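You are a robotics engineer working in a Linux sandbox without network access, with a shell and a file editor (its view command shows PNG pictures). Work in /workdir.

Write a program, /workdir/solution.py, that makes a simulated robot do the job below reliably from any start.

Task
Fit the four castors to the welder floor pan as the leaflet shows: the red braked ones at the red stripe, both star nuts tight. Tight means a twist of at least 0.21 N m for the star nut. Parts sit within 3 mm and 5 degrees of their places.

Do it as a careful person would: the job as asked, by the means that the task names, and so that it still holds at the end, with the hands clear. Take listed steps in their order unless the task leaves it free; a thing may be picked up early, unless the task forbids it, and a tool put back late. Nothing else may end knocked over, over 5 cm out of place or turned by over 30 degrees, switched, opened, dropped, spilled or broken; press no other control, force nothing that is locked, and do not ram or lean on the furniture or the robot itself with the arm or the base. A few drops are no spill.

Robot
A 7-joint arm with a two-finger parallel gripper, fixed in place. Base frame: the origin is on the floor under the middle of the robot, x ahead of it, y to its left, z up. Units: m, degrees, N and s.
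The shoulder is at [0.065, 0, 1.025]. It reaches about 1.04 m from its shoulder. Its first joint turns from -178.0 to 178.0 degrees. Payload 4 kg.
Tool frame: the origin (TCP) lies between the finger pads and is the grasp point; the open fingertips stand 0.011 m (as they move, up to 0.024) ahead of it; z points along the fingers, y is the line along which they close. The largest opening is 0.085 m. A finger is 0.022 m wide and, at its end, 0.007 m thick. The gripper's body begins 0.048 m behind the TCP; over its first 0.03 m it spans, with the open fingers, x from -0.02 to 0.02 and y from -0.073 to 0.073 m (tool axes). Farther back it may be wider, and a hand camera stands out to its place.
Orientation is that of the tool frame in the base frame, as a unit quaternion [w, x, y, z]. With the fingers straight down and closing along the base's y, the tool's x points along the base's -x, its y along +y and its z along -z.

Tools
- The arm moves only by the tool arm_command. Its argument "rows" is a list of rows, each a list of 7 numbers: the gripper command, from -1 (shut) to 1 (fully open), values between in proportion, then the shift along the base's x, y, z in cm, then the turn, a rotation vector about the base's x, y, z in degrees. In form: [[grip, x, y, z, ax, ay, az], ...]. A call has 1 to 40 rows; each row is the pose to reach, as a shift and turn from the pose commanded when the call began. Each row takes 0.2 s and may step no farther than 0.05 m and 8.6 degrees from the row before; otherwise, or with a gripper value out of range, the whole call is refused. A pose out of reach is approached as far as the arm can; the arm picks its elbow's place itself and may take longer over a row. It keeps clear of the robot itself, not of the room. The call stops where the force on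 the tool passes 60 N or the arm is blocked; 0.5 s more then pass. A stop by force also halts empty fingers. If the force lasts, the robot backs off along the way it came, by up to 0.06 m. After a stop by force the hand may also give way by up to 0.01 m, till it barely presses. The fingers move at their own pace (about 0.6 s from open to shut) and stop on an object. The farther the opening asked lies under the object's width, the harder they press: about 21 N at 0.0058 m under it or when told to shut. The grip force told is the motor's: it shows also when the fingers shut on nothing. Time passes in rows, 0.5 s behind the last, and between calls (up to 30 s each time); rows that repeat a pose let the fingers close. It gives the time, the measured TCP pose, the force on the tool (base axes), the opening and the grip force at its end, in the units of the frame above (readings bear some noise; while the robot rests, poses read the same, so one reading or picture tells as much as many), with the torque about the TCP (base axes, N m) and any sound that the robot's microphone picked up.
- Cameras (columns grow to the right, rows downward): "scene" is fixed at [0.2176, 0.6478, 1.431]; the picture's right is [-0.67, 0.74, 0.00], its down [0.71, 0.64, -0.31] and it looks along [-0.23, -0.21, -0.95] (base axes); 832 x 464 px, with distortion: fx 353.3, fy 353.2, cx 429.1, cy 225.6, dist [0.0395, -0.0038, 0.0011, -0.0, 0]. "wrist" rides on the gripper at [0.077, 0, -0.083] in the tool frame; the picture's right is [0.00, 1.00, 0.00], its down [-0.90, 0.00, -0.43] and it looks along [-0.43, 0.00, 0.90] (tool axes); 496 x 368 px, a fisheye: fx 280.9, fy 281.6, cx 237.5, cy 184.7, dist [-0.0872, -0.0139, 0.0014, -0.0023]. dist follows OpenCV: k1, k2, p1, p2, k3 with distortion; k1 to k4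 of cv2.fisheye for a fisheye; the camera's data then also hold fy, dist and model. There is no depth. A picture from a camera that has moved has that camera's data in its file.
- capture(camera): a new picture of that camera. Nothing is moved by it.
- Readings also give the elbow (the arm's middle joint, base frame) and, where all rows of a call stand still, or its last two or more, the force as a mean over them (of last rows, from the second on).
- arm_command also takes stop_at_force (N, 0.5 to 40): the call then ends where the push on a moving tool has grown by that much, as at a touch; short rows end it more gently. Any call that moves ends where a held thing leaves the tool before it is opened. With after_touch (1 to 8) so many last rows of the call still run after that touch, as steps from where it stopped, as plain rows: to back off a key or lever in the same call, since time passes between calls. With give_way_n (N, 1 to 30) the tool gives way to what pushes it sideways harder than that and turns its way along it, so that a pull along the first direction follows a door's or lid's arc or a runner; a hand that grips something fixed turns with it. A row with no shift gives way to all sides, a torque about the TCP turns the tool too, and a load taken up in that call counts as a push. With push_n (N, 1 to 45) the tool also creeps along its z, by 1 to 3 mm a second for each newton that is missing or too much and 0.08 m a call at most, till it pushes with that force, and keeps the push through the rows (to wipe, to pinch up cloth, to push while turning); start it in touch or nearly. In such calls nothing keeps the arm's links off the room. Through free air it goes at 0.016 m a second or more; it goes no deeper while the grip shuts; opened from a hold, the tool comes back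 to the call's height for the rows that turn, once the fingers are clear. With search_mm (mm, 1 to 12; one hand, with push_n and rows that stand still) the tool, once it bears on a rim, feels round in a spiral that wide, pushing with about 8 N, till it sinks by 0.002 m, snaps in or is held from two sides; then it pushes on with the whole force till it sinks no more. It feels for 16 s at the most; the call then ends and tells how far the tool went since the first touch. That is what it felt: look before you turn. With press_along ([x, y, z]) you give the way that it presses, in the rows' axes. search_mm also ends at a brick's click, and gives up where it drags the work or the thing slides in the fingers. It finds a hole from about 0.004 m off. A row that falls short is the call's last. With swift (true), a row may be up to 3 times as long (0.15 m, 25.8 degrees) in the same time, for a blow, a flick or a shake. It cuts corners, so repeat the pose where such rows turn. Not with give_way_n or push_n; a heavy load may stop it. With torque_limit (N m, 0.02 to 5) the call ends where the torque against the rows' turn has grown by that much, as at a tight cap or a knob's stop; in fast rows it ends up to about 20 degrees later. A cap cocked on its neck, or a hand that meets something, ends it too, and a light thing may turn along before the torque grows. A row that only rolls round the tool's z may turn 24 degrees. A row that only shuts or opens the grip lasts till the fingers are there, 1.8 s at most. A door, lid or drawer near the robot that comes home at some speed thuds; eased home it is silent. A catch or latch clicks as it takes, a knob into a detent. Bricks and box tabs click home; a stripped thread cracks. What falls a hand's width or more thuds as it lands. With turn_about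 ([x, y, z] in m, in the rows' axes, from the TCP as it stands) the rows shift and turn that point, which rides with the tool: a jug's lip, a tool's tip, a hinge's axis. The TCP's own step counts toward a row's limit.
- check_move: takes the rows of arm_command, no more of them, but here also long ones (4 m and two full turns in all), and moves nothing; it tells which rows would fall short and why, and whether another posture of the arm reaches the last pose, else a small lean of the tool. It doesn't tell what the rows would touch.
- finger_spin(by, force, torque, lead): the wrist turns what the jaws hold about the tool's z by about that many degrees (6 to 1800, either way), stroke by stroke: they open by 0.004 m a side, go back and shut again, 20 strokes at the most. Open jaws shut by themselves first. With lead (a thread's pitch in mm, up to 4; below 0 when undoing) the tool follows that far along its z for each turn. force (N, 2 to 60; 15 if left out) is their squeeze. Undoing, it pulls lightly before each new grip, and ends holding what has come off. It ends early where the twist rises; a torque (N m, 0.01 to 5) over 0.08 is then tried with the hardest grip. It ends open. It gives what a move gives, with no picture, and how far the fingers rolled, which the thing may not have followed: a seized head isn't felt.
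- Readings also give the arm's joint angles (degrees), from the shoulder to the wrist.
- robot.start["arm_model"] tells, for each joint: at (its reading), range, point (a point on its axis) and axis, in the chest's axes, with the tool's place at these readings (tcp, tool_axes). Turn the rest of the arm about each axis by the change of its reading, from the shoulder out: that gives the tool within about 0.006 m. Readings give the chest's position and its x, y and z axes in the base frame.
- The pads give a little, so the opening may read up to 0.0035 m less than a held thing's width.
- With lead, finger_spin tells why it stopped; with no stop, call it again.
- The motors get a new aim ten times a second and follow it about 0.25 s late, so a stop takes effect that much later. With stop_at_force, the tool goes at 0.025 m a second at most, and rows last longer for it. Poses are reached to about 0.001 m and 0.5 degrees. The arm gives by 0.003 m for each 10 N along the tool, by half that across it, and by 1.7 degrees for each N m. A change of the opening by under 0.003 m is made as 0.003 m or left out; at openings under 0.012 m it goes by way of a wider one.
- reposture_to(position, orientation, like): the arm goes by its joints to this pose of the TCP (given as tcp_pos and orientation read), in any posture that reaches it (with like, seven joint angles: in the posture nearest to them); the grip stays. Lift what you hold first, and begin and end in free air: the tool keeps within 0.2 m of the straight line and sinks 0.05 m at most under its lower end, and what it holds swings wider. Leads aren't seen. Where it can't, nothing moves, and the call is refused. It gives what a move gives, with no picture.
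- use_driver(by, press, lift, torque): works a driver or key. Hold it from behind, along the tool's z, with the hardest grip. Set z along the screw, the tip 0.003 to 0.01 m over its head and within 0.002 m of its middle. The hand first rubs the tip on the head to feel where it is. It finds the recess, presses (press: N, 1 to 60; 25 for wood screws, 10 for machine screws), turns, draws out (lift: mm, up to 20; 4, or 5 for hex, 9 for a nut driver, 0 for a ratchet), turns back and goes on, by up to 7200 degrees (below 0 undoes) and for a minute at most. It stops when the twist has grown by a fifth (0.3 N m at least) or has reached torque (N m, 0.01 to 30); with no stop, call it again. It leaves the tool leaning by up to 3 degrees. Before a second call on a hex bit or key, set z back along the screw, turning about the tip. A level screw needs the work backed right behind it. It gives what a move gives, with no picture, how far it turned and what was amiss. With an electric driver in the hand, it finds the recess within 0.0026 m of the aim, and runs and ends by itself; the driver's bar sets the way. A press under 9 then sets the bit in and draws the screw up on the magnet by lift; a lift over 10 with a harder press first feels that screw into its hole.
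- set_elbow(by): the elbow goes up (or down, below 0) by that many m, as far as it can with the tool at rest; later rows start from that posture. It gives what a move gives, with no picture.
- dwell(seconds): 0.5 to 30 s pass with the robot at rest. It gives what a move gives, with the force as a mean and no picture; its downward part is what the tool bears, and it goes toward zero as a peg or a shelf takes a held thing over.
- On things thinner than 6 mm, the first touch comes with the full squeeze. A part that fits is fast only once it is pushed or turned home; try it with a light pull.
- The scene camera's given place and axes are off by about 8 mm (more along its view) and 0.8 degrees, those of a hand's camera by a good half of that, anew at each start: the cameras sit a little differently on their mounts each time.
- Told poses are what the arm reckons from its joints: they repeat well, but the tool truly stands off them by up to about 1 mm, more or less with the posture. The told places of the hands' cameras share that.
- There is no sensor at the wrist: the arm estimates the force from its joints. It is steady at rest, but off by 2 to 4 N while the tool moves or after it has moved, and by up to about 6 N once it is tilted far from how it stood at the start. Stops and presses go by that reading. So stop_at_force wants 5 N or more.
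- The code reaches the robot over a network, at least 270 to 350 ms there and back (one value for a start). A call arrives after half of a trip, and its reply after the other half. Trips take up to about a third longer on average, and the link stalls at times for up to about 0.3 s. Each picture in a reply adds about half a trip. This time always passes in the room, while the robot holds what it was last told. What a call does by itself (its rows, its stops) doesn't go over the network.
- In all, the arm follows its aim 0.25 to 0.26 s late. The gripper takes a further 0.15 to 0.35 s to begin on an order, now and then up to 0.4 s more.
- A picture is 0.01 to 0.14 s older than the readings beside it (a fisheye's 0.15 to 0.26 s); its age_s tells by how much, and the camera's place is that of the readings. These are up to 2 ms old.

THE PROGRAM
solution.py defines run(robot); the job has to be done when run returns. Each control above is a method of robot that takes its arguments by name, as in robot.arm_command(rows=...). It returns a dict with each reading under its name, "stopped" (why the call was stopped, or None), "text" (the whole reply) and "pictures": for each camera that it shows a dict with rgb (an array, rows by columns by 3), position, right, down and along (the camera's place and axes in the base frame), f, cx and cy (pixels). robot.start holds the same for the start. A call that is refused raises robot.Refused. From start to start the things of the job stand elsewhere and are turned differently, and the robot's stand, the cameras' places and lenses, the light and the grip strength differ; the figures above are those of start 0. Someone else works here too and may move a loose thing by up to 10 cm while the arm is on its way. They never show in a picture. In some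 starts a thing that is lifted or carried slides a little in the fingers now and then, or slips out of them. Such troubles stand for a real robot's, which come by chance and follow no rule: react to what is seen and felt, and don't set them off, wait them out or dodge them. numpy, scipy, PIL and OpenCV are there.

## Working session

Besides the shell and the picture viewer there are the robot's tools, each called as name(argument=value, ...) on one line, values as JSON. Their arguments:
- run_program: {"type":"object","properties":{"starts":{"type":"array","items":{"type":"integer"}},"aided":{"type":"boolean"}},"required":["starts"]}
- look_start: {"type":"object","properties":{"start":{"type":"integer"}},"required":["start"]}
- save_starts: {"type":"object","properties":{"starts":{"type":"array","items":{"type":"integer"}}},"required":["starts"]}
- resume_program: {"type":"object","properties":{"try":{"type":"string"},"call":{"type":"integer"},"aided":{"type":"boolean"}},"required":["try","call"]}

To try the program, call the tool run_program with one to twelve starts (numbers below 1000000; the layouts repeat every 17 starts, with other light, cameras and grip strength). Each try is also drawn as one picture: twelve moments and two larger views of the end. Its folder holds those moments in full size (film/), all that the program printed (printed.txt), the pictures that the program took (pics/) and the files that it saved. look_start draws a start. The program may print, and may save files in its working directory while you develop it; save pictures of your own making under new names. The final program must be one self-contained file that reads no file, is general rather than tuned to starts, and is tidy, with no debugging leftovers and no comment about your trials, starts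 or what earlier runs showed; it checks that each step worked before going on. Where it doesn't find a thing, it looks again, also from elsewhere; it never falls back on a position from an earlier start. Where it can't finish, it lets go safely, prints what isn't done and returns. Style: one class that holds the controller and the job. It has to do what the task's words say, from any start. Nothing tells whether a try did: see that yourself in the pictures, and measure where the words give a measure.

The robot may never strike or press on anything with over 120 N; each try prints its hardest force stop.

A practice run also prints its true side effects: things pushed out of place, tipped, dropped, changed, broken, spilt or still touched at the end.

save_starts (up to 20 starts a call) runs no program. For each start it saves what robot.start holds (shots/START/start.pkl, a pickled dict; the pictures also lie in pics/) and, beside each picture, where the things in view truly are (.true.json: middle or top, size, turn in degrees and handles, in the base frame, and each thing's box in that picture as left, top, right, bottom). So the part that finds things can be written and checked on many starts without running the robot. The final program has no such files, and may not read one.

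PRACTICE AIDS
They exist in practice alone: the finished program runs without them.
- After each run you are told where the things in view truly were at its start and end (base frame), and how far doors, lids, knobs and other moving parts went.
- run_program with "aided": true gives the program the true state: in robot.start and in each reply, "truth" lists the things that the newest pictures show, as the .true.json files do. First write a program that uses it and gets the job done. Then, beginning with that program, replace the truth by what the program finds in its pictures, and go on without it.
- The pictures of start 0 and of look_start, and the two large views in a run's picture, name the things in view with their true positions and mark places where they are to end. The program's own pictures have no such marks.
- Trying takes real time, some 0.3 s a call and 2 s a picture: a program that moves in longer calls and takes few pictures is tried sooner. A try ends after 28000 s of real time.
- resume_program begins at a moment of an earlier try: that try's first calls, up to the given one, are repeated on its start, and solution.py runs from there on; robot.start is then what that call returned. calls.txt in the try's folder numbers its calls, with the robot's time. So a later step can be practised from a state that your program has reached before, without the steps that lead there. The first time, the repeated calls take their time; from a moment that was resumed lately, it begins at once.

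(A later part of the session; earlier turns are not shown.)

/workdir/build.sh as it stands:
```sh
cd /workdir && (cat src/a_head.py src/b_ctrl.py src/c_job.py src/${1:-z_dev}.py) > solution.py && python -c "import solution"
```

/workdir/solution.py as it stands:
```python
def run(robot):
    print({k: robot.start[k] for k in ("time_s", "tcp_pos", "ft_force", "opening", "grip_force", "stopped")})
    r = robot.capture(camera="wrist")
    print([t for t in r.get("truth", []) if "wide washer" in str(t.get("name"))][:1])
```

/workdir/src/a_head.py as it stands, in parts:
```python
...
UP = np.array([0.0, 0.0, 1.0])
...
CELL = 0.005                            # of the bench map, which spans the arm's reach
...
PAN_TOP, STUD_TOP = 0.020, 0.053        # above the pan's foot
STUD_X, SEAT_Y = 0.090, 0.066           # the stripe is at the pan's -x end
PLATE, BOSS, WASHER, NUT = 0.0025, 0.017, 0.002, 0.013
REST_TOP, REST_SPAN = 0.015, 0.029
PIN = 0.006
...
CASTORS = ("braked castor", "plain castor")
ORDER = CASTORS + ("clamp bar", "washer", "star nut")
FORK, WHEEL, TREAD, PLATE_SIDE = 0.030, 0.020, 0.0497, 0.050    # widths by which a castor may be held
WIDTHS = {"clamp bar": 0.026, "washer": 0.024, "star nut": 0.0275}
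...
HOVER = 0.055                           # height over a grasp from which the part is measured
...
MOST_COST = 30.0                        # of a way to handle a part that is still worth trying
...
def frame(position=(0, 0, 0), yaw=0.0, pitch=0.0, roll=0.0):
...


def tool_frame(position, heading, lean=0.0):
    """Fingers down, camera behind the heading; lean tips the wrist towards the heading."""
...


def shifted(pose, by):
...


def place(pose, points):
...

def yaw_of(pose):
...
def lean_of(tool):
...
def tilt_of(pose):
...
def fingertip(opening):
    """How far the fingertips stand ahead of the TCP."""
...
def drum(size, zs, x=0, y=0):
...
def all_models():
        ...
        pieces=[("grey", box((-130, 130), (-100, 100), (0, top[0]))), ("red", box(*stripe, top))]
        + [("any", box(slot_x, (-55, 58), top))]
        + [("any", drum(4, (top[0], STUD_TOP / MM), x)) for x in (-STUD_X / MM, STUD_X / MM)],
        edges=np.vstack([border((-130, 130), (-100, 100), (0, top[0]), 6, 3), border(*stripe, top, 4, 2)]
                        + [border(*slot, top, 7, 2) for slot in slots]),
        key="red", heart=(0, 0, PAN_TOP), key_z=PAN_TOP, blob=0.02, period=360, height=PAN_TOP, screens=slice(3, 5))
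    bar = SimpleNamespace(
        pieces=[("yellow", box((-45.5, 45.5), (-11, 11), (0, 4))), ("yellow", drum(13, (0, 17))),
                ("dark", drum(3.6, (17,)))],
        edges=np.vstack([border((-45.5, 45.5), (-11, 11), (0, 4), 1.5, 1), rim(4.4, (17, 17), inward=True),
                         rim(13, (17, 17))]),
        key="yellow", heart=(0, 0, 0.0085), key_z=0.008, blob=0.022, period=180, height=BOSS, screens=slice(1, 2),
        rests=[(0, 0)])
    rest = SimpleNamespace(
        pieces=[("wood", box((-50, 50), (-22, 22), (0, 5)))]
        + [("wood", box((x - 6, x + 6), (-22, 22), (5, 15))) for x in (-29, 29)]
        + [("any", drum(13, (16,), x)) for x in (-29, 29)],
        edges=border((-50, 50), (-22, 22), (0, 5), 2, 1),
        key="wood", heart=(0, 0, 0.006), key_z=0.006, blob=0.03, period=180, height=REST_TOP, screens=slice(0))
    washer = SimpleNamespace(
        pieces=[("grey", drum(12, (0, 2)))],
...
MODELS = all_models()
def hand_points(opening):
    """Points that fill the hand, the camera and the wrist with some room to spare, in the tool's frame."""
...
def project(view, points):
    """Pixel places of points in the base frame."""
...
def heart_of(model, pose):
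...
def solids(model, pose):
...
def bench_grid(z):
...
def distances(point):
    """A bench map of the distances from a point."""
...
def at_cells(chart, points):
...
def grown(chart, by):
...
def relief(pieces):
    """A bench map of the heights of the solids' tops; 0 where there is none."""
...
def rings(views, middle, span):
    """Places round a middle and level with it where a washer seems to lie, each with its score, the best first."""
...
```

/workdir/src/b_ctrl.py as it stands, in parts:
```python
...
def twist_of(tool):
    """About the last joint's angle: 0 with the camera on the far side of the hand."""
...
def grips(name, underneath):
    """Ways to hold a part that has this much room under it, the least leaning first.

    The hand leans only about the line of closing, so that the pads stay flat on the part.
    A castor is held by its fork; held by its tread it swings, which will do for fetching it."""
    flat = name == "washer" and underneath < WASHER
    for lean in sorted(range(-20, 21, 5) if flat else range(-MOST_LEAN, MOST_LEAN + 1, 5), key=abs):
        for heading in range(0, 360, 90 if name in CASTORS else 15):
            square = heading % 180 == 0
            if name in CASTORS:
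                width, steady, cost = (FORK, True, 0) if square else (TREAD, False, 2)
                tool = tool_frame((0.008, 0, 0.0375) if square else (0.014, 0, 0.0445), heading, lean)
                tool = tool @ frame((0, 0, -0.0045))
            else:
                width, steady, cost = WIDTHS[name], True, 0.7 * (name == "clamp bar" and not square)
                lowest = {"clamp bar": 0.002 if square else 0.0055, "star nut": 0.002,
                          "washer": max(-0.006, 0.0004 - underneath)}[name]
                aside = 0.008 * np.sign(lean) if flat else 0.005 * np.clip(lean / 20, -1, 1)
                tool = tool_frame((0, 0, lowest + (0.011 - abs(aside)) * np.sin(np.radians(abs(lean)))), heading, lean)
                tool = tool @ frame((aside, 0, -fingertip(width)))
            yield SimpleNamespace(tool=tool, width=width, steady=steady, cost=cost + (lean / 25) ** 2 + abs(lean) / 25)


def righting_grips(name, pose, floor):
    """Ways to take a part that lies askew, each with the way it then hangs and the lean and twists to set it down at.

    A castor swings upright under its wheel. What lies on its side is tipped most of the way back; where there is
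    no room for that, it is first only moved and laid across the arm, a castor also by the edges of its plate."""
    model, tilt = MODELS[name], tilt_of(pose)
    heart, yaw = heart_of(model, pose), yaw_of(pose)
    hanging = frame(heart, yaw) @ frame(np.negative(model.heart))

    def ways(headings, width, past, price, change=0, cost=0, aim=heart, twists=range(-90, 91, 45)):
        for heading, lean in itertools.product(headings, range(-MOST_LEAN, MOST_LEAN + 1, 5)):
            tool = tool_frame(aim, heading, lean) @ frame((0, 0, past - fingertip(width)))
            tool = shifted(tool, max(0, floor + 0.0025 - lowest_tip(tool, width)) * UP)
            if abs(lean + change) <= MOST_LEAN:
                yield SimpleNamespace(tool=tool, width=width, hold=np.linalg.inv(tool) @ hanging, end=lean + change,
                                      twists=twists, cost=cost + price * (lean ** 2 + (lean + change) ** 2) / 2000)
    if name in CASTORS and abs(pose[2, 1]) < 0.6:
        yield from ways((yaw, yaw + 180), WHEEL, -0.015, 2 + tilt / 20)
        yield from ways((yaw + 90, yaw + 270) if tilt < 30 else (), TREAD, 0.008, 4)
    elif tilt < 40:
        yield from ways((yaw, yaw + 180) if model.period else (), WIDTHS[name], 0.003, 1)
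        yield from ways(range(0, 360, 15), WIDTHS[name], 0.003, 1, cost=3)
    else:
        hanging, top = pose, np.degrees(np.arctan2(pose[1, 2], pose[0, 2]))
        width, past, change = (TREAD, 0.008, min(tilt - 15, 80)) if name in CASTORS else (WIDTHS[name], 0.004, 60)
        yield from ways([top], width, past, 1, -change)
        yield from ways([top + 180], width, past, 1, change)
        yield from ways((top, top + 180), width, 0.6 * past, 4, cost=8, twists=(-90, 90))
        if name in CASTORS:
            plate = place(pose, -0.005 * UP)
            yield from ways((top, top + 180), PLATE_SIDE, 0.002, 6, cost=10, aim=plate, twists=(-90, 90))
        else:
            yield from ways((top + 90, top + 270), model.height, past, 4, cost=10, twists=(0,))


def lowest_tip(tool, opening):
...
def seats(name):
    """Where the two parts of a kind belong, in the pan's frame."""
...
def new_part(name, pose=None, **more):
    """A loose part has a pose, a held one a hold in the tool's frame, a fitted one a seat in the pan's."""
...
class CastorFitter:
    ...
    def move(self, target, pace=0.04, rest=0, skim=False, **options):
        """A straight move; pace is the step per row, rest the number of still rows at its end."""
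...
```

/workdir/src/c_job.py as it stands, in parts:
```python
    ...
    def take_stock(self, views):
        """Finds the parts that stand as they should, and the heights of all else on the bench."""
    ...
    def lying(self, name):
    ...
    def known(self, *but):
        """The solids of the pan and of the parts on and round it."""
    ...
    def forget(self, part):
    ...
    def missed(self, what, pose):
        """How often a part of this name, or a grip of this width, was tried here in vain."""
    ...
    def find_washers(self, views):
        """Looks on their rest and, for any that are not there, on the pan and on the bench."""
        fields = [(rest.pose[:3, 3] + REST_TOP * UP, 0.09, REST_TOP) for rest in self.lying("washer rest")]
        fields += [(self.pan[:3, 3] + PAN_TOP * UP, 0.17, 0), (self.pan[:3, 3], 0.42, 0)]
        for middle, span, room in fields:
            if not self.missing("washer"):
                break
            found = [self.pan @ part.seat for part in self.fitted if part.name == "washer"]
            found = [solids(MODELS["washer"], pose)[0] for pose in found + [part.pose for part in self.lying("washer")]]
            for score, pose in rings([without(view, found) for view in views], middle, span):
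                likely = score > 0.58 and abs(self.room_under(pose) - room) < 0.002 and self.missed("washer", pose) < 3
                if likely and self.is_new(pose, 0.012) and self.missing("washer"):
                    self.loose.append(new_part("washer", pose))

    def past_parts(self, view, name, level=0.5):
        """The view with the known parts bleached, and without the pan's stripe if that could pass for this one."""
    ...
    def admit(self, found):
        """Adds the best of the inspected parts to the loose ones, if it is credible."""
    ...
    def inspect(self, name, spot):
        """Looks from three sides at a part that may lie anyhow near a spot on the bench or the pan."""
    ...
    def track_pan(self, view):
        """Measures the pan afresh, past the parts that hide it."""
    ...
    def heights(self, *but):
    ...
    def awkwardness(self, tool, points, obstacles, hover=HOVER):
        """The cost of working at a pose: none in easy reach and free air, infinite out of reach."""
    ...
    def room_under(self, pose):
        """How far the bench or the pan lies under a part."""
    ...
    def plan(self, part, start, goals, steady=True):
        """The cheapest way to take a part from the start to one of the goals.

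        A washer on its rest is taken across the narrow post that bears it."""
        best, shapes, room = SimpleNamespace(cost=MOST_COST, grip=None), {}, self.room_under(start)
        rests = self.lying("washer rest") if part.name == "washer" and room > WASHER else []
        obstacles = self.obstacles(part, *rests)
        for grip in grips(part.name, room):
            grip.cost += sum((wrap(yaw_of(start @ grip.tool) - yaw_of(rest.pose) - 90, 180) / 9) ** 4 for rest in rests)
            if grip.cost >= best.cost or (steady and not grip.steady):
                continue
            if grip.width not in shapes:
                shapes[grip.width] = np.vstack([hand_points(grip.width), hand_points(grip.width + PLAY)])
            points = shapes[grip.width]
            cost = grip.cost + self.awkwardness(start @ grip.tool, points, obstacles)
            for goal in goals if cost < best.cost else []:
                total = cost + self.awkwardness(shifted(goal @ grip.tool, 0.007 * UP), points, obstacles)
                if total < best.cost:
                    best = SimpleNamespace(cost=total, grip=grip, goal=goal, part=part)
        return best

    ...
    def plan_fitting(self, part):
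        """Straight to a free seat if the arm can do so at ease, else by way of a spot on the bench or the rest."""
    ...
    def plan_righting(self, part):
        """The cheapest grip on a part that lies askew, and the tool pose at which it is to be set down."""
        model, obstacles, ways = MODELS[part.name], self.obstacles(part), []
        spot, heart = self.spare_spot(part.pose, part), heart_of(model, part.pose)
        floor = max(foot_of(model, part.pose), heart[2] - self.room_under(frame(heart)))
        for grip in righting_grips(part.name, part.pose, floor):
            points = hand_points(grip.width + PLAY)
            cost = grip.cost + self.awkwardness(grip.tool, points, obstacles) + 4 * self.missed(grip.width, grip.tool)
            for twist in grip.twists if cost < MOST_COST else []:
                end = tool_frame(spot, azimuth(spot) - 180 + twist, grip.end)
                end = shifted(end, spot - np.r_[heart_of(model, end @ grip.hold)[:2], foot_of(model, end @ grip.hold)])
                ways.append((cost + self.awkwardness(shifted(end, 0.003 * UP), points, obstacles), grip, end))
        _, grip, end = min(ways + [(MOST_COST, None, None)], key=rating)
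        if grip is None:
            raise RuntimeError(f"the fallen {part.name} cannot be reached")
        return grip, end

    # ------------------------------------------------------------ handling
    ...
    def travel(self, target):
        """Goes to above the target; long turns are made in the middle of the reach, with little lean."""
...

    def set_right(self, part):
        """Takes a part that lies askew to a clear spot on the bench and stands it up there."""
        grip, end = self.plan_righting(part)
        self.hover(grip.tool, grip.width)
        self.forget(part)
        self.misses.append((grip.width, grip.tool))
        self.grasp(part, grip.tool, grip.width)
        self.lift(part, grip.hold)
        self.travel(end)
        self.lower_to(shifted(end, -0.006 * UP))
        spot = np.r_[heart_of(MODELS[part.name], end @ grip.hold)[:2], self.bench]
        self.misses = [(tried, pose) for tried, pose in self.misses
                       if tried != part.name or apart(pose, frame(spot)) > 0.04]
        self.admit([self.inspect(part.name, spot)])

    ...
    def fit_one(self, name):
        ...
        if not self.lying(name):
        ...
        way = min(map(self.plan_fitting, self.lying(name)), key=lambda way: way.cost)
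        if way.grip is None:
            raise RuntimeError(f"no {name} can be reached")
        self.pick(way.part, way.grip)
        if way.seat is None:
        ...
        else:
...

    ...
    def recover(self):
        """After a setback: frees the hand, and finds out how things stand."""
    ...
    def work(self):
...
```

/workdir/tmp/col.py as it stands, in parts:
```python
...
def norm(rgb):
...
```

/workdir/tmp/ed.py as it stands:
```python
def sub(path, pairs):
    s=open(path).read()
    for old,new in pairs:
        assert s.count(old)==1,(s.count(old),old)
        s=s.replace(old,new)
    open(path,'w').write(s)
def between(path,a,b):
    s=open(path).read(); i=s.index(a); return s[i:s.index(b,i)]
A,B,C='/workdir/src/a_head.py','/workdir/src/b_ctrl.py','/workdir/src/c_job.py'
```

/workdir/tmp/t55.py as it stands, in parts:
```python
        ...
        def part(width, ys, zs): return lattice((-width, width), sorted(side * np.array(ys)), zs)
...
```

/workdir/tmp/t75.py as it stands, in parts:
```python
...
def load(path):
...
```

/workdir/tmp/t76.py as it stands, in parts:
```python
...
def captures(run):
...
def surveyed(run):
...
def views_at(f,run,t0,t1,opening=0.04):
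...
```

resume_program(try="039_start231", call=251, aided=true)

```text
start 231: the program ran to its end; ended at 469 s after 1 calls; force stops 0; side effects: pan base is still touched; pan washer1 is still touched; picture: runs/041_start231/film.png
truly, at the start (base frame, m): welder floor pan middle [0.4, 0.513, 0.756], turned -45.0 degrees; braked castor middle [0.45, 0.306, 0.732], turned 45.0 degrees; braked castor middle [0.135, 0.685, 0.732], turned -41.0 degrees; clamp bar middle [0.211, 0.586, 0.739], turned -73.0 degrees; wide washer middle [0.297, 0.323, 0.746], turned -42.0 degrees; plain castor middle [0.282, 0.78, 0.732], turned 105.0 degrees; plain castor middle [0.59, 0.417, 0.732], turned 145.0 degrees; clamp bar middle [0.477, 0.186, 0.739], turned 30.0 degrees; wide washer middle [0.34, 0.284, 0.746], turned -42.0 degrees; star nut middle [0.221, 0.331, 0.736], turned -85.0 degrees; star nut middle [0.267, 0.381, 0.736], turned 89.0 degrees; braked castor wheel middle [0.46, 0.316, 0.771], turned to -0.0 degrees (shut 0.0, open 360.0); braked castor fork middle [0.453, 0.31, 0.752], turned to 0.0 degrees (shut 0.0, open 360.0); braked castor pedal middle [0.474, 0.33, 0.742], turned to -0.0 degrees (shut 0.0, open 24.0); washer rest middle [0.318, 0.304, 0.737], turned -42.0 degrees; plain castor wheel middle [0.578, 0.425, 0.771], turned to -0.0 degrees (shut 0.0, open 360.0)
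truly, at the end (base frame, m): welder floor pan middle [0.399, 0.513, 0.756], turned -45.0 degrees; braked castor middle [0.383, 0.623, 0.752], turned 45.0 degrees; braked castor middle [0.289, 0.53, 0.752], turned -135.0 degrees; clamp bar middle [0.336, 0.577, 0.761], turned -44.0 degrees; wide washer middle [0.459, 0.449, 0.791], turned 81.0 degrees; plain castor middle [0.509, 0.496, 0.752], turned 45.0 degrees; plain castor middle [0.416, 0.403, 0.752], turned -135.0 degrees; clamp bar middle [0.463, 0.449, 0.761], turned 136.0 degrees; wide washer middle [0.34, 0.284, 0.746], turned -42.0 degrees; star nut middle [0.221, 0.331, 0.736], turned -85.0 degrees; star nut middle [0.267, 0.381, 0.736], turned 89.0 degrees; plain castor fork middle [0.413, 0.399, 0.772], turned to -0.4 degrees (shut 0.0, open 360.0); plain castor fork middle [0.513, 0.499, 0.772], turned to -0.7 degrees (shut 0.0, open 360.0); plain castor wheel middle [0.406, 0.393, 0.791], turned to -0.3 degrees (shut 0.0, open 360.0); plain castor wheel middle [0.519, 0.505, 0.791], turned to 0.5 degrees (shut 0.0, open 360.0); braked castor fork middle [0.286, 0.526, 0.772], turned to -0.2 degrees (shut 0.0, open 360.0)
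truly, parts that move: braked castor wheel turns from 0 (shut) to 360 (open) degrees: -0 at the start, -0.4 to 0.1 on the way, 0.1 at the end; braked castor fork turns from 0 (shut) to 360 (open) degrees: 0 at the start, -0.8 to 0.1 on the way, -0.2 at the end; braked castor pedal turns from 0 (shut) to 24 (open) degrees: -0 at the start, -0 to -0 on the way, -0 at the end; plain castor wheel turns from 0 (shut) to 360 (open) degrees: -0 at the start, -0.3 to 0.2 on the way, -0.3 at the end; plain castor fork turns from 0 (shut) to 360 (open) degrees: 0 at the start, -0.5 to 0 on the way, -0.4 at the end; braked castor wheel turns from 0 (shut) to 360 (open) degrees: -0.1 at the start, -0.1 to -0.1 on the way, -0.1 at the end; braked castor wheel turns from 0 (shut) to 360 (open) degrees: -0 at the start, -0 to -0 on the way, -0 at the end; braked castor wheel turns from 0 (shut) to 360 (open) degrees: -0.1 at the start, -0.1 to -0.1 on the way, -0.1 at the end
{'time_s': 468.2, 'tcp_pos': [0.461, 0.4501, 0.8037], 'ft_force': [-6.7, -3.7, 3.8], 'opening': 0.0092, 'grip_force': 39.7, 'stopped': None}
[{'name': 'wide washer', 'centre': [0.459, 0.449, 0.791], 'size': [0.024, 0.023, 0.002], 'yaw': 81.0, 'tilt': 87, 'foot_top_z': [0.776, 0.806]}]
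```

```bash
cd /workdir; cp tmp/sol_039.py solution.py; cd tmp; export OMP_NUM_THREADS=1 OPENBLAS_NUM_THREADS=1; cat > t81.py <<'E'
from t76 import *
np.set_printoptions(precision=3,suppress=True)
run='039_start227'; f=surveyed(run)
print([(p.name[:8],p.pose[:2,3]) for p in f.loose])
for t,p in captures(run):
    if 900<t<1330 and 'wrist' in p:
        j=json.load(open(p+'.json')); o=np.array(j['position']); a=np.array(j['along']); k=(0.74-o[2])/a[2]
        print(int(t),p[-9:-6],(o+k*a)[:2],round(k,2),end=' | ')
E
python t81.py
```

```text
[('braked c', array([0.503, 0.298])), ('braked c', array([0.216, 0.626])), ('plain ca', array([0.291, 0.769])), ('plain ca', array([0.631, 0.364])), ('clamp ba', array([0.385, 0.235])), ('clamp ba', array([0.187, 0.454])), ('washer r', array([0.24 , 0.353])), ('star nut', array([0.327, 0.296])), ('star nut', array([0.143, 0.405])), ('washer', array([0.22 , 0.373])), ('washer', array([0.261, 0.332]))]
902 453 [0.365 0.601] 0.21 | 909 457 [0.389 0.236] 0.17 | 917 462 [0.414 0.24 ] 0.11 | 927 469 [0.347 0.381] 0.29 | 929 471 [0.24  0.355] 0.29 | 934 475 [0.361 0.479] 0.32 | 941 479 [0.367 0.476] 0.32 | 945 482 [0.364 0.475] 0.32 | 948 484 [0.432 0.245] 0.32 | 951 486 [0.15  0.515] 0.32 | 965 488 [0.349 0.301] 0.22 | 972 492 [0.351 0.3  ] 0.22 | 976 496 [0.378 0.329] 0.22 | 991 502 [0.014 0.665] 0.22 | 999 506 [0.016 0.665] 0.22 | 1003 509 [0.015 0.669] 0.22 | 1013 512 [0.173 0.662] 0.22 | 1019 516 [0.172 0.661] 0.22 | 1024 519 [0.181 0.705] 0.22 | 1041 527 [0.19  0.453] 0.17 | 1049 532 [0.215 0.459] 0.11 | 1063 540 [0.422 0.391] 0.22 | 1069 543 [0.423 0.409] 0.18 | 1091 554 [0.424 0.403] 0.2 | 1097 558 [0.424 0.412] 0.29 | 1100 560 [0.242 0.354] 0.29 | 1105 564 [0.361 0.48 ] 0.32 | 1112 568 [0.367 0.477] 0.32 | 1116 571 [0.363 0.477] 0.32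 | 1120 573 [0.491 0.208] 0.32 | 1125 576 [0.084 0.557] 0.32 | 1140 579 [0.349 0.301] 0.22 | 1149 585 [0.352 0.3  ] 0.22 | 1153 588 [0.378 0.329] 0.22 | 1166 593 [0.172 0.661] 0.22 | 1173 597 [0.174 0.661] 0.22 | 1178 600 [0.182 0.705] 0.22 | 1189 604 [0.019 0.666] 0.22 | 1196 608 [0.022 0.667] 0.21 | 1200 611 [0.019 0.67 ] 0.22 | 1210 616 [0.023 0.649] 0.29 | 1213 618 [0.239 0.354] 0.29 | 1217 621 [0.36  0.481] 0.32 | 1224 625 [0.367 0.475] 0.32 | 1228 628 [0.362 0.476] 0.32 | 1231 630 [0.431 0.246] 0.32 | 1235 632 [0.151 0.515] 0.32 | 1253 636 [0.089 0.615] 0.21 | 1261 641 [0.093 0.616] 0.21 | 1266 644 [0.09  0.616] 0.22 | 1275 648 [0.208 0.653] 0.22 | 1282 652 [0.206 0.653] 0.22 | 1287 655 [0.23  0.761] 0.22 | 1298 659 [0.033 0.565] 0.21 | 1305 663 [0.037 0.567] 0.21 | 1309 666 [0.035 0.566] 0.22 | 1319 670 [0.036 0.545] 0.29 | 1323 672 [0.24  0.355] 0.29 | 1328 675 [0.363 0.479] 0.32 | 
```

```bash
cd /workdir/tmp; export OMP_NUM_THREADS=1 OPENBLAS_NUM_THREADS=1; sed -n '/^def refine/,/^def edge_points/p;/^def without/,/^def nudged/p' ../src/a_head.py ../src/b_ctrl.py; cat > t82.py <<'E'
from t76 import *
np.set_printoptions(precision=3,suppress=True)
run='039_start227'; f=surveyed(run)
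f.fitted=[S.new_part(n,seat=s) for n in S.ORDER[:2] for s in S.seats(n)]
f.loose=[p for p in f.loose if p.name not in S.CASTORS and not (p.name=='clamp bar' and p.pose[0,3]>0.3)]
views=views_at(f,run,922,952); f.track_pan(views[4]); f.take_stock(views)
print([(p.name[:8],p.pose[:2,3]) for p in f.loose])
vs=views_at(f,run,960,977); it=iter(vs); f.look_from=lambda tool: next(it)
ident=S.identify
def spy(*a):
    r=ident(*a); print('identify',r[0],r[1][:3,3],S.tilt_of(r[1]),S.yaw_of(r[1])); return r
S.identify=spy
p=f.inspect('clamp bar',np.array([0.349,0.301,f.bench])); print(p.score,p.askew,p.pose[:3,3],S.tilt_of(p.pose),S.yaw_of(p.pose),'foreign',S.at_cells(f.foreign,p.pose[:3,3]))
ims=[]
for v in vs:
    w=f.past_parts(v,'clamp bar'); im=v.rgb.copy()
    for s in S.solids(S.MODELS['clamp bar'],p.pose): cv2.polylines(im,[cv2.convexHull(np.rint(S.project(v,s)).astype(np.int32))],True,(255,0,0),1)
    ims.append(np.vstack([im[60:300,120:380],np.dstack([w.maps['yellow']*255,w.clear*100,w.clear*0]).astype(np.uint8)[60:300,120:380]]))
cv2.imwrite('m.png',cv2.resize(np.hstack(ims),None,fx=1.6,fy=1.6)[...,::-1])
E
python t82.py
```

```text
def refine(views, model, pose, floor):
    """Climbs to the best match above the floor by ever smaller changes of height and turn."""
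    for size in (1, 1, 1, 1, 0.5, 0.5, 0.5, 0.25, 0.25):
        heart = heart_of(model, pose)
        steps = np.vstack([np.zeros(4), np.eye(4), -np.eye(4)]) * size * (0.004, 8, 8, 8)
        poses = [frame(heart + rise * UP, *turn) @ shifted(pose, -heart) for rise, *turn in steps]
        poses = [shifted(other, max(0, floor - 0.002 - foot_of(model, other)) * UP) for other in poses
                 if tilt_of(other) < MOST_TILT]
        score, pose = match(views, model, poses, 0.004, model.blob / 22, 0.7)
    return score, pose


def edge_points(view, model, pose):
def without(view, pieces):
    """The view with these solids blanked out."""
    return SimpleNamespace(**{**vars(view), "clear": view.clear * outside(view, pieces)})


def bleached(view, pieces, level):
    """The view with every colour's share set to a level where these solids are."""
    free = outside(view, pieces)
    maps = {colour: level + free * (share - level) for colour, share in view.maps.items()}
    return SimpleNamespace(**{**vars(view), "maps": maps})


def outside(view, pieces):
    return 1 - cv2.dilate(cover(view, pieces), np.ones((5, 5), np.uint8))


def nudged(pose, change):
[('clamp ba', array([0.188, 0.454])), ('washer r', array([0.24 , 0.353])), ('star nut', array([0.144, 0.405])), ('star nut', array([0.306, 0.282])), ('washer', array([0.22 , 0.374])), ('washer', array([0.261, 0.333]))]
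identify 0.2797459197135857 [0.352 0.303 0.739] 23.20549199881648 5.823798764145842
0.2797459065914154 True [0.352 0.303 0.739] 23.20549199881648 5.823798764145842 foreign False
```

View /workdir/tmp/m.png

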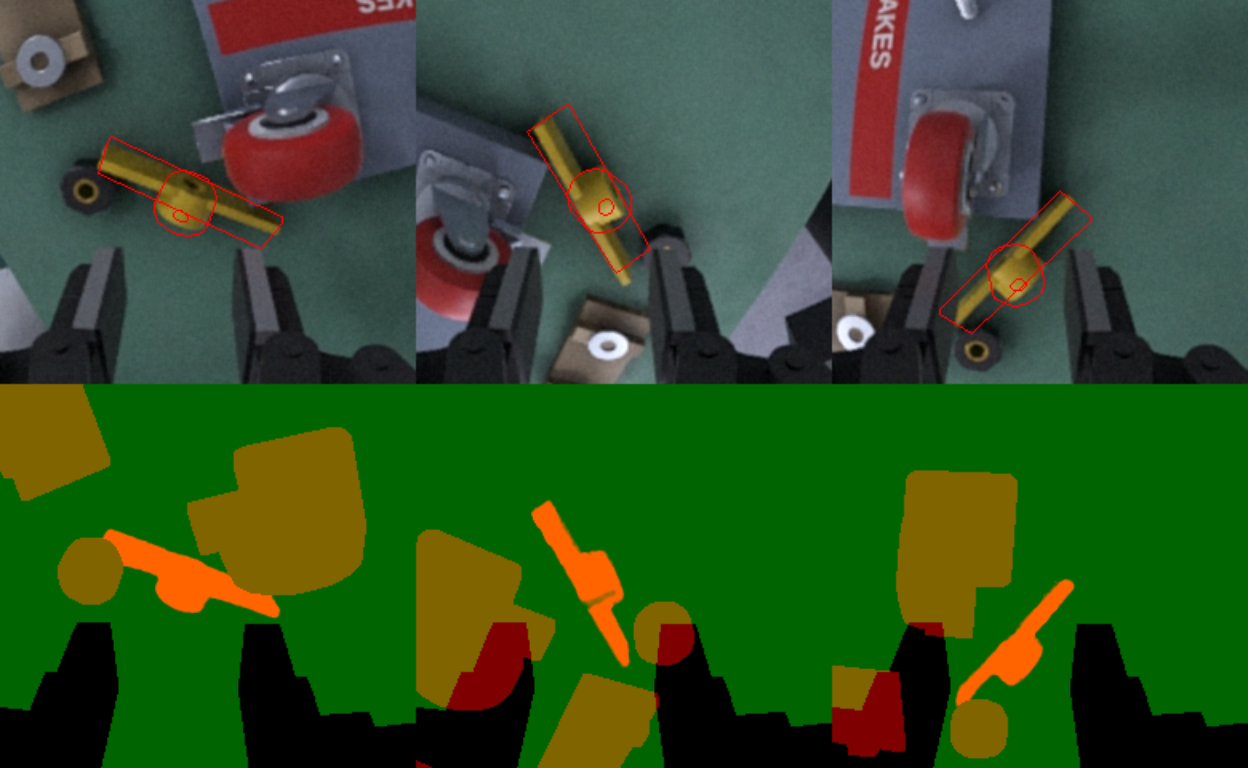

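```bash
cd /workdir; cat tmp/src_hooks/z_dev.py | head -60; sed -n '/^def draw(/,/^def match/p;/^def relief/,/^def bench_colours/p;/^def distances/,/^def relief/p' src/a_head.py src/b_ctrl.py; awk '$2>915 && $2<928' runs/039_start227/calls.txt
```

```text
class Spy:
    def __init__(self, robot):
        self._r, self.truth = robot, None

    def __getattr__(self, name):
        thing = getattr(self._r, name)
        if name in ("start", "Refused"):
            return thing

        def call(**args):
            reply = thing(**args)
            if name == "capture":
                self.truth = reply.get("truth")
            if reply.get("stopped") and "changed by as much" not in reply["stopped"]:
                print("  stop:", round(reply["time_s"]), reply["stopped"][:110])
            sounds = [l for l in reply["text"].split("\n") if "sound" in l or "heard" in l]
            if sounds:
                print("  sound:", round(reply.get("time_s", 0)), sounds)
            return reply
        return call


class Dev(CastorFitter):
    count = 0

    def log(self, what, view, name, pose, score, share, count, was):
        import pickle
        d = np.linalg.inv(was) @ pose
        d_world = (pose[:3, 3] - was[:3, 3]) / MM
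        Dev.count += 1
        t = self.robot.truth
        t = (t["things"] if isinstance(t, dict) else t) or []
        true_name, dz = {"pan": ("welder floor pan", .0265), "washer": ("wide washer", .001), "clamp bar": (name, .0085),
                         "star nut": (name, .0065)}.get(name, (name, .0025))
        near = sorted((x for x in t if x["name"] == true_name), key=lambda x: np.linalg.norm(x["centre"] - pose[:3, 3]))
        err = f"err {((pose[:3, 3] + dz * UP - near[0]['centre']) / MM).round(1)}" if near else ""
        print(f"  {Dev.count} t{self.reply['time_s']:.0f} {what} {name[:6]} sc {score:.3f} sh {share:.2f} n {count} d {d_world.round(1)} {yaw_of(d):.1f} {err}")
        pickle.dump(dict(what=what, name=name, pose=pose, was=was, mount=self.mount, pan=self.pan, truth=t,
                         view={k: v for k, v in vars(view).items() if k not in ("maps", "light", "clear")}),
                    open(f"v{Dev.count:03d}.pkl", "wb"))

    def inspected(self, name, views, score, pose, askew):
        import pickle
        Dev.count += 1
        t = self.robot.truth
        t = (t["things"] if isinstance(t, dict) else t) or []
        heart = heart_of(MODELS[name], pose)
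        near = sorted((x for x in t if x["name"] == name + " wheel" * (name in CASTORS)), key=lambda x: np.linalg.norm(x["centre"] - heart))
        body = sorted((x for x in t if x["name"] == name), key=lambda x: np.linalg.norm(x["centre"] - heart))
        err = f"err {((heart - near[0]['centre']) / MM).round(1)} true tilt {body[0]['tilt'] if body else None}" if near else ""
        print(f"INSPECT {Dev.count} t{self.reply['time_s']:.0f} {name[:6]} sc {score:.2f} askew {askew} tilt {tilt_of(pose):.0f} foot {(foot_of(MODELS[name], pose) - self.bench) / MM:.0f} {err}")
        pickle.dump(dict(name=name, pose=pose, mount=self.mount, pan=self.pan, bench=self.bench, truth=t, fitted=self.fitted, loose=self.loose,
                         views=[{k: v for k, v in vars(w).items() if k not in ("maps", "light", "clear")} for w in views]), open(f"insp{Dev.count:03d}.pkl", "wb"))

    def take_stock(self, views):
        import pickle
        pickle.dump(dict(mount=self.mount, pan=self.pan, truth=self.robot.truth, fitted=self.fitted, loose=self.loose, misses=self.misses, last_held=self.last_held, views=[{k: v for k, v in vars(w).items()
                    if k not in ("maps", "light", "clear")} for w in views]), open(f"survey{Dev.count or ''}.pkl", "wb"))
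def draw(view, model, pose, middle, cells, step):
    """The model's pieces as the view would show them on a level grid round the middle."""
    canvas = np.zeros((2 * cells + 1,) * 2, np.uint8)
    for number, (_, points, *facing) in enumerate(model.pieces, 1):
        if facing and (pose[:3, :3] @ facing[0]) @ (view.position - pose[:3, 3]) < 0.015:
            continue
        rays = place(pose, points) - view.position
        flat = view.position[:2] + rays[:, :2] * ((middle[2] - view.position[2]) / rays[:, 2:]) - middle[:2]
        outline = cv2.convexHull(np.rint((flat / step + cells) * 16).astype(np.int32))
        cv2.fillConvexPoly(canvas, outline, number, shift=4)
    return canvas


def match(views, model, poses, span, step, shown=0.5):
def distances(point):
    """A bench map of the distances from a point."""
    return np.linalg.norm(bench_grid(0)[..., :2] - point[:2], axis=-1)


def cells_of(points):
    """Columns and rows of points in the bench map."""
    return np.rint((points[..., :2] - SHOULDER[:2] + MAP_HALF) / CELL).clip(0, 2 * MAP_HALF / CELL).astype(np.int32)


def at_cells(chart, points):
    cells = cells_of(points)
    return chart[cells[..., 1], cells[..., 0]]


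def grown(chart, by):
    size = 2 * round(by / CELL) + 1
    return cv2.dilate(chart, cv2.getStructuringElement(cv2.MORPH_ELLIPSE, (size, size)))


def relief(pieces):
def relief(pieces):
    """A bench map of the heights of the solids' tops; 0 where there is none."""
    chart = np.zeros((2 * round(MAP_HALF / CELL) + 1,) * 2, np.float32)
    for points in sorted((p for p in pieces if np.ptp(p[:, 2]) > 1e-6), key=lambda p: p[:, 2].max()):
        cv2.fillConvexPoly(chart, cv2.convexHull(cells_of(points)), float(points[:, 2].max()))
    return chart


def bench_colours(views, z):
416 915.8 s arm_command
417 917.0 s arm_command
418 917.3 s capture
419 919.2 s arm_command
420 921.6 s arm_command
421 923.2 s arm_command
422 924.9 s arm_command
423 926.9 s arm_command
424 927.2 s capture
```

```bash
cd /workdir; cp -r src tmp/src_039; cd tmp; export OMP_NUM_THREADS=1 OPENBLAS_NUM_THREADS=1; python - <<'E'
from ed import *
import glob
def where(s):
    return [p for p in (A,B,C) if s in open(p).read()][0]
sub(A,[('''                ("dark", drum(3.6, (17,)))],''','''                ("dark", drum(3.6, (17,)), UP), ("dark", drum(3.6, (0,)), -UP)],'''),
('''screens=slice(1, 2),
        rests=[(0, 0)])''','''screens=slice(1, 2),
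        rests=[(0, 0), (0, 90)])'''),
('''PLATE, BOSS, WASHER, NUT = 0.0025, 0.017, 0.002, 0.013
''','''PLATE, BAR, BOSS, WASHER, NUT = 0.0025, 0.004, 0.017, 0.002, 0.013
''')])
G=where('def righting_grips')
sub(G,[('''    def ways(headings, width, past, price, change=0, cost=0, aim=heart, twists=range(-90, 91, 45)):
''','''    def ways(headings, width, past, price, change=0, cost=0, aim=heart, twists=range(-90, 91, 45)):
'''),
('''            tool = shifted(tool, max(0, floor + 0.0025 - lowest_tip(tool, width)) * UP)
''','''            tool = shifted(tool, max(0, floor + 0.0025 - lowest_tip(tool, width)) * UP)
            if name == "clamp bar" and change:          # the fingers have to pass the bar's arms
                tool = shifted(tool, (BAR + 0.0025 - lowest_tip(np.linalg.inv(pose) @ tool, width)) * pose[:3, 2])
'''),
('''        yield from ways((top, top + 180), width, 0.6 * past, 4, cost=8, twists=(-90, 90))
''','''        yield from ways(() if name == "clamp bar" else (top, top + 180), width, 0.6 * past, 4, cost=8, twists=(-90, 90))
'''),
('''0.002 if square else 0.0055,''','''0.002 if square else BAR + 0.0015,''')])
sub(C,[('''        fields += [(self.pan[:3, 3] + PAN_TOP * UP, 0.17, 0), (self.pan[:3, 3], 0.42, 0)]
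        for middle, span, room in fields:
''','''        fields += [(self.pan[:3, 3] + (PAN_TOP + room) * UP, 0.17, room) for room in (0, PLATE + BAR)]
        for middle, span, room in fields + [(self.pan[:3, 3], 0.42, 0)]:
'''),
('''for any that are not there, on the pan and on the bench."""''','''for any that are not there, on the pan, on the bars and on the bench."""'''),
('''SimpleNamespace(cost=MOST_COST, grip=None), {}''','''SimpleNamespace(cost=MOST_COST, grip=None, part=part), {}'''),
('''        _, grip, end = min(ways + [(MOST_COST, None, None)], key=rating)
        if grip is None:
            raise RuntimeError(f"the fallen {part.name} cannot be reached")
        return grip, end
''','''        return min(ways + [(MOST_COST, None, None)], key=rating)[1:]

    def may_lean(self, part):
        """Whether this is a dropped washer that lies against something, and is worth dragging away."""
        room = self.room_under(part.pose)
        beside = at_cells(grown(relief(self.known(part)), 0.015), part.pose[:3, 3]) - part.pose[2, 3] + room
        return part.name == "washer" and room < 0.01 and beside > 0.001 and self.missed("drag", part.pose) < 2

    def plan_dragging(self, part):
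        """The pose in which the shut fingertips bear on a part, and the shift that takes it into the open."""
        model, points, obstacles = MODELS[part.name], hand_points(0.0), self.obstacles(part)
        heart, body = heart_of(model, part.pose), np.vstack(solids(model, part.pose))
        floor, size = heart[2] - self.room_under(frame(heart)), np.linalg.norm(body - heart, axis=1).max()
        room = ndimage.distance_transform_edt(self.outline.top & (self.heights(part) < floor + 0.001)) * CELL
        worth = np.minimum(room, size + 0.03) - 0.3 * distances(heart)
        shift = bench_grid(heart[2]).reshape(-1, 3)[worth.argmax()] - heart
        length, ways = np.linalg.norm(shift), [(MOST_COST, None)]
        for heading, lean in itertools.product(range(0, 360, 15), range(-20, 21, 10)) if length > 0.008 else []:
            tips = tool_frame(np.r_[heart[:2], body[:, 2].max()] + 0.006 * shift / length, heading, lean)
            tool = tips @ frame((0.011 * np.sign(lean), 0, -fingertip(0.0)))
            costs = [self.awkwardness(shifted(tool, share * shift), points, obstacles) for share in (0, 0.5, 1)]
            ways.append((max(costs) + abs(lean) / 10, tool))
        _, tool = min(ways, key=rating)
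        if tool is None:
            raise RuntimeError(f"the {part.name} cannot be reached")
        return tool, shift
'''),
('''    def set_right(self, part):
        """Takes a part that lies askew to a clear spot on the bench and stands it up there."""
        grip, end = self.plan_righting(part)
''','''    def drag(self, part):
        """Draws a part that there is no room to grip into the open, under the shut fingertips, and looks again."""
        self.misses.append(("drag", part.pose))
        tool, shift = self.plan_dragging(part)
        self.width = 0.0
        self.travel(shifted(tool, HOVER * UP))
        self.forget(part)
        if not self.move(shifted(tool, 0.015 * UP), pace=0.01, rest=1, stop_at_force=10):
            raise RuntimeError(f"the fingers met something on the way to the {part.name}")
        if self.move(shifted(tool, -0.012 * UP), pace=0.001, stop_at_force=5):
            raise RuntimeError(f"the fingers missed the {part.name}")
        self.move(shifted(self.tool, shift), pace=0.002, push_n=6, press_along=[0, 0, -1])
        self.move(shifted(self.tool, HOVER * UP), pace=0.015)
        self.last_held = self.tool[:3, 3]
        self.recover()

    def set_right(self, part):
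        """Takes a part that lies askew to a clear spot on the bench and stands it up there."""
        grip, end = self.plan_righting(part)
        if grip is None:
            return self.drag(part)
'''),
('''        if way.grip is None:
            raise RuntimeError(f"no {name} can be reached")
''','''        if way.grip is None and name in CASTORS:
            raise RuntimeError(f"no {name} can be reached")
        if way.grip is None or self.may_lean(way.part):
            return self.drag(way.part)
''')])
E
cd ..; sh build.sh z_final; awk 'length>120' solution.py; cd tmp; cat > t83.py <<'E'
from t76 import *
np.set_printoptions(precision=3,suppress=True)
def dump(f,name): pickle.dump({k:v for k,v in vars(f).items() if k in('mount','bench','tints','pan','calibrated','loose','fitted','outline','foreign','clutter','strange')},open(name,'wb'))
run='039_start227'; f=surveyed(run)
f.fitted=[S.new_part(n,seat=s) for n in S.ORDER[:2] for s in S.seats(n)]
f.loose=[p for p in f.loose if p.name not in S.CASTORS and not (p.name=='clamp bar' and p.pose[0,3]>0.3)]
views=views_at(f,run,922,952); f.track_pan(views[4]); dump(f,'dev_227.pkl'); f.take_stock(views)
for t0,t1 in ((960,977),(1135,1154)):
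    vs=views_at(f,run,t0,t1); it=iter(vs); f.look_from=lambda tool: next(it)
    p=f.inspect('clamp bar',np.array([0.349,0.301,f.bench])); print(p.score,p.askew,S.heart_of(S.MODELS[p.name],p.pose),S.tilt_of(p.pose),S.yaw_of(p.pose),p.pose[:3,2])
f.admit([p]); g,end=f.plan_righting(p); print(g.width,g.cost,S.lean_of(g.tool),g.end,S.yaw_of(g.tool),(np.linalg.inv(p.pose)@g.tool)[:3,3],S.tilt_of(end@g.hold))
print('tips in bar frame',S.place(np.linalg.inv(p.pose)@g.tool,np.array([(x,0,S.fingertip(g.width)) for x in(-.011,.011)])))
t,s=f.plan_dragging(p); print('drag',t[:3,3],S.lean_of(t),s)
run='039_start231'; f=surveyed(run)
f.fitted=[S.new_part(n,seat=s) for n in S.ORDER[:3] for s in S.seats(n)]
f.loose=[p for p in f.loose if p.name in('washer rest','star nut') or (p.name=='washer' and p.pose[0,3]>0.32)]
views=views_at(f,run,476,515); f.track_pan(views[4]); dump(f,'dev_231.pkl'); f.take_stock(views)
for p in f.lying('washer'):
    print(p.pose[:3,3],f.may_lean(p),f.plan_fitting(p).cost)
    t,s=f.plan_dragging(p); print('drag',t[:3,3],S.lean_of(t),S.twist_of(t),s)
for room in (0,0.0065):
    print(room,[(round(s,2),p[:2,3]) for s,p in S.rings(views,f.pan[:3,3]+(0.02+room)*S.UP,0.17)[:5]])
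E
python t83.py
```

```text
0.6676809787750244 True [0.351 0.3   0.742] 85.85430430091228 32.67089780073655 [ 0.067 -0.995  0.072]
0.6884371638298035 True [0.351 0.3   0.743] 85.99033526337941 7.961244354495361 [ 0.069 -0.995  0.07 ]
0.026 1.125 15.000000000000002 -45 -86.0292553210999 [0.    0.019 0.025] 25.9903352633794
tips in bar frame [[-0.    -0.007  0.027]
 [-0.    -0.     0.007]]
drag [0.354 0.295 0.781] -7.016709298534876e-15 [ 0.039 -0.065  0.   ]
[0.339 0.283 0.745] False 1.2123456790123457
drag [0.344 0.28  0.771] -7.016709298534876e-15 -45.08203780014969 [ 0.056 -0.033  0.   ]
[0.436 0.449 0.75 ] True 30.0
drag [0.433 0.46  0.777] 10.000000000000009 42.11632128262369 [-0.021  0.031  0.   ]
0 [(np.float32(0.69), array([0.436, 0.449])), (np.float32(0.45), array([0.4  , 0.456])), (np.float32(0.41), array([0.393, 0.5  ])), (np.float32(0.41), array([0.374, 0.481])), (np.float32(0.41), array([0.418, 0.494]))]
0.0065 [(np.float32(0.7), array([0.437, 0.45 ])), (np.float32(0.42), array([0.376, 0.617])), (np.float32(0.41), array([0.395, 0.499])), (np.float32(0.41), array([0.414, 0.517])), (np.float32(0.41), array([0.429, 0.502]))]
```

```bash
cd /workdir/tmp; python - <<'E'
from ed import *
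G=[p for p in (A,B,C) if 'def righting_grips' in open(p).read()][0]
sub(G,[('''        width, past, change = (TREAD, 0.008, min(tilt - 15, 80)) if name in CASTORS else (WIDTHS[name], 0.004, 60)
''','''        width, change = (TREAD, min(tilt - 15, 80)) if name in CASTORS else (WIDTHS[name], 60)
        past = 0.004 if name == "star nut" else 0.008
''')])
E
cat > mkdev.py <<'E'
import sys,base64,zlib
blob=base64.b64encode(zlib.compress(open(sys.argv[1],'rb').read())).decode()
stop=sys.argv[2]
open('/workdir/src/z_test.py','w').write(f'''

def run(robot):
    import pickle, base64, zlib
    class Dev(CastorFitter):
        def attempt(self, step):
            if len(self.fitted) >= {stop}:
                raise SystemExit
            super().attempt(step)
            print(round(self.reply["time_s"]), "loose", [(p.name[:6], p.pose[:3, 3].round(3).tolist(), p.askew) for p in self.loose if p.name != "washer rest"], "fitted", len(self.fitted))
        def send(self, poses, widths=None, **o):
            super().send(poses, widths, **o)
            if "push_n" in o or o.get("stop_at_force", 99) < 8:
                print("  ", o, np.round(self.tool[:3, 3], 4), self.reply["ft_force"], self.opening, str(self.reply["stopped"])[:40])
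    f = Dev(robot)
    vars(f).update(pickle.loads(zlib.decompress(base64.b64decode("{blob}"))))
    f.astray = True
    f.setbacks = 10
    try:
        f.work()
    except SystemExit:
        pass
''')
E
python mkdev.py dev_231.pkl 8; cd ..; sh build.sh z_test; wc -c solution.py
```

```text
108891 solution.py
```

resume_program(try="039_start231", call=256)

```text
start 231: the program ran to its end; ended at 791 s after 177 calls; force stops 0; side effects: none; picture: runs/042_start231/film.png
truly, at the start (base frame, m): welder floor pan middle [0.4, 0.513, 0.756], turned -45.0 degrees; braked castor middle [0.45, 0.306, 0.732], turned 45.0 degrees; braked castor middle [0.135, 0.685, 0.732], turned -41.0 degrees; clamp bar middle [0.211, 0.586, 0.739], turned -73.0 degrees; wide washer middle [0.297, 0.323, 0.746], turned -42.0 degrees; plain castor middle [0.282, 0.78, 0.732], turned 105.0 degrees; plain castor middle [0.59, 0.417, 0.732], turned 145.0 degrees; clamp bar middle [0.477, 0.186, 0.739], turned 30.0 degrees; wide washer middle [0.34, 0.284, 0.746], turned -42.0 degrees; star nut middle [0.221, 0.331, 0.736], turned -85.0 degrees; star nut middle [0.267, 0.381, 0.736], turned 89.0 degrees; braked castor wheel middle [0.46, 0.316, 0.771], turned to -0.0 degrees (shut 0.0, open 360.0); braked castor fork middle [0.453, 0.31, 0.752], turned to 0.0 degrees (shut 0.0, open 360.0); braked castor pedal middle [0.474, 0.33, 0.742], turned to -0.0 degrees (shut 0.0, open 24.0); washer rest middle [0.318, 0.304, 0.737], turned -42.0 degrees; plain castor wheel middle [0.578, 0.425, 0.771], turned to -0.0 degrees (shut 0.0, open 360.0)
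truly, at the end (base frame, m): welder floor pan middle [0.399, 0.513, 0.756], turned -45.0 degrees; braked castor middle [0.383, 0.623, 0.752], turned 45.0 degrees; braked castor middle [0.289, 0.53, 0.752], turned -135.0 degrees; clamp bar middle [0.336, 0.577, 0.761], turned -44.0 degrees; wide washer middle [0.428, 0.479, 0.751], turned 156.0 degrees; plain castor middle [0.509, 0.496, 0.752], turned 45.0 degrees; plain castor middle [0.416, 0.403, 0.752], turned -135.0 degrees; clamp bar middle [0.463, 0.449, 0.761], turned 137.0 degrees; wide washer middle [0.336, 0.576, 0.77], turned -24.0 degrees; star nut middle [0.221, 0.331, 0.736], turned -85.0 degrees; star nut middle [0.267, 0.381, 0.736], turned 89.0 degrees; braked castor wheel middle [0.279, 0.52, 0.791], turned to -0.4 degrees (shut 0.0, open 360.0); braked castor fork middle [0.286, 0.527, 0.772], turned to -0.2 degrees (shut 0.0, open 360.0); braked castor pedal middle [0.265, 0.506, 0.762], turned to -0.0 degrees (shut 0.0, open 24.0); braked castor wheel middle [0.392, 0.633, 0.791], turned to 0.1 degrees (shut 0.0, open 360.0); braked castor fork middle [0.386, 0.627, 0.772], turned to 0.1 degrees (shut 0.0, open 360.0)
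truly, parts that move: braked castor wheel turns from 0 (shut) to 360 (open) degrees: -0 at the start, -0.4 to 0.1 on the way, -0.4 at the end; braked castor fork turns from 0 (shut) to 360 (open) degrees: 0 at the start, -0.2 to 0.1 on the way, -0.2 at the end; braked castor pedal turns from 0 (shut) to 24 (open) degrees: -0 at the start, -0 to -0 on the way, -0 at the end; plain castor wheel turns from 0 (shut) to 360 (open) degrees: -0 at the start, -0.3 to 0.5 on the way, 0.5 at the end; plain castor fork turns from 0 (shut) to 360 (open) degrees: -0.4 at the start, -0.4 to -0.4 on the way, -0.4 at the end; plain castor fork turns from 0 (shut) to 360 (open) degrees: -0.7 at the start, -0.7 to -0.7 on the way, -0.7 at the end; plain castor wheel turns from 0 (shut) to 360 (open) degrees: -0.3 at the start, -0.3 to -0.3 on the way, -0.3 at the end; plain castor wheel turns from 0 (shut) to 360 (open) degrees: 0.5 at the start, 0.5 to 0.5 on the way, 0.5 at the end
505 loose [('star n', [0.266, 0.38, 0.73], False), ('washer', [0.339, 0.283, 0.745], False), ('washer', [0.436, 0.449, 0.75], False)] fitted 6
   {'stop_at_force': 7} [0.3355 0.5754 0.7934] [-3.3, 0.7, 1.3] 0.0235 None
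553 loose [('star n', [0.266, 0.38, 0.73], False), ('washer', [0.436, 0.449, 0.75], False)] fitted 7
   {'stop_at_force': 5} [0.4335 0.4547 0.7806] [-3.2, 1.0, 2.9] 0.0 stopped in row 14: the force on the tool
   {'push_n': 6, 'press_along': [0, 0, -1]} [0.413  0.4853 0.7761] [-0.2, -2.3, 6.3] 0.0 None
604 loose [('star n', [0.266, 0.38, 0.73], False), ('washer', [0.419, 0.473, 0.75], False)] fitted 7
   {'stop_at_force': 5} [0.4199 0.4723 0.774 ] [-2.3, -1.1, 2.5] 0.0288 stopped in row 11: the force on the tool
   {'push_n': 4} [0.42   0.4724 0.774 ] [-2.2, -1.1, 4.1] 0.0288 None
   {'push_n': 4} [0.4201 0.4733 0.777 ] [-1.4, 0.0, 1.1] 0.0 stopped in row 5: the held thing left th
Setback after 632 s: the fingers missed the washer
632 loose [('star n', [0.266, 0.38, 0.73], False)] fitted 7
666 loose [('star n', [0.266, 0.38, 0.73], False), ('washer', [0.426, 0.478, 0.75], False)] fitted 7
   {'stop_at_force': 5} [0.426  0.4831 0.7747] [-3.2, 0.4, 1.1] 0.0288 stopped in row 11: the force on the tool
   {'push_n': 4} [0.4264 0.4835 0.7745] [-2.8, 0.6, 4.7] 0.0288 None
   {'push_n': 4} [0.4271 0.4845 0.7781] [-2.4, 1.5, 2.4] 0.0 stopped in row 3: the held thing left th
Setback after 693 s: the fingers missed the washer
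693 loose [('star n', [0.266, 0.38, 0.73], False)] fitted 7
725 loose [('star n', [0.266, 0.38, 0.73], False), ('washer', [0.424, 0.478, 0.75], False)] fitted 7
   {'stop_at_force': 5} [0.4249 0.4831 0.7748] [-4.3, 1.6, 3.1] 0.0288 stopped in row 13: the force on the tool
   {'push_n': 4} [0.4249 0.4839 0.7747] [-3.3, 2.1, 4.0] 0.0288 None
   {'push_n': 4} [0.4246 0.4839 0.7773] [-2.7, 1.1, 3.6] 0.0 stopped in row 3: the held thing left th
Setback after 747 s: the fingers missed the washer
747 loose [('star n', [0.266, 0.38, 0.73], False)] fitted 7
777 loose [('star n', [0.266, 0.38, 0.73], False)] fitted 7
Setback after 777 s: no washer was found
777 loose [('star n', [0.266, 0.38, 0.73], False)] fitted 7
790 loose [('star n', [0.266, 0.38, 0.73], False)] fitted 7
Not done: fit a washer, fit a star nut, fit a star nut, tighten a star nut, tighten a star nut
```

```bash
cd /workdir/tmp; python mkdev.py dev_227.pkl 6; cd ..; sh build.sh z_test
```

```text
(no output)
```

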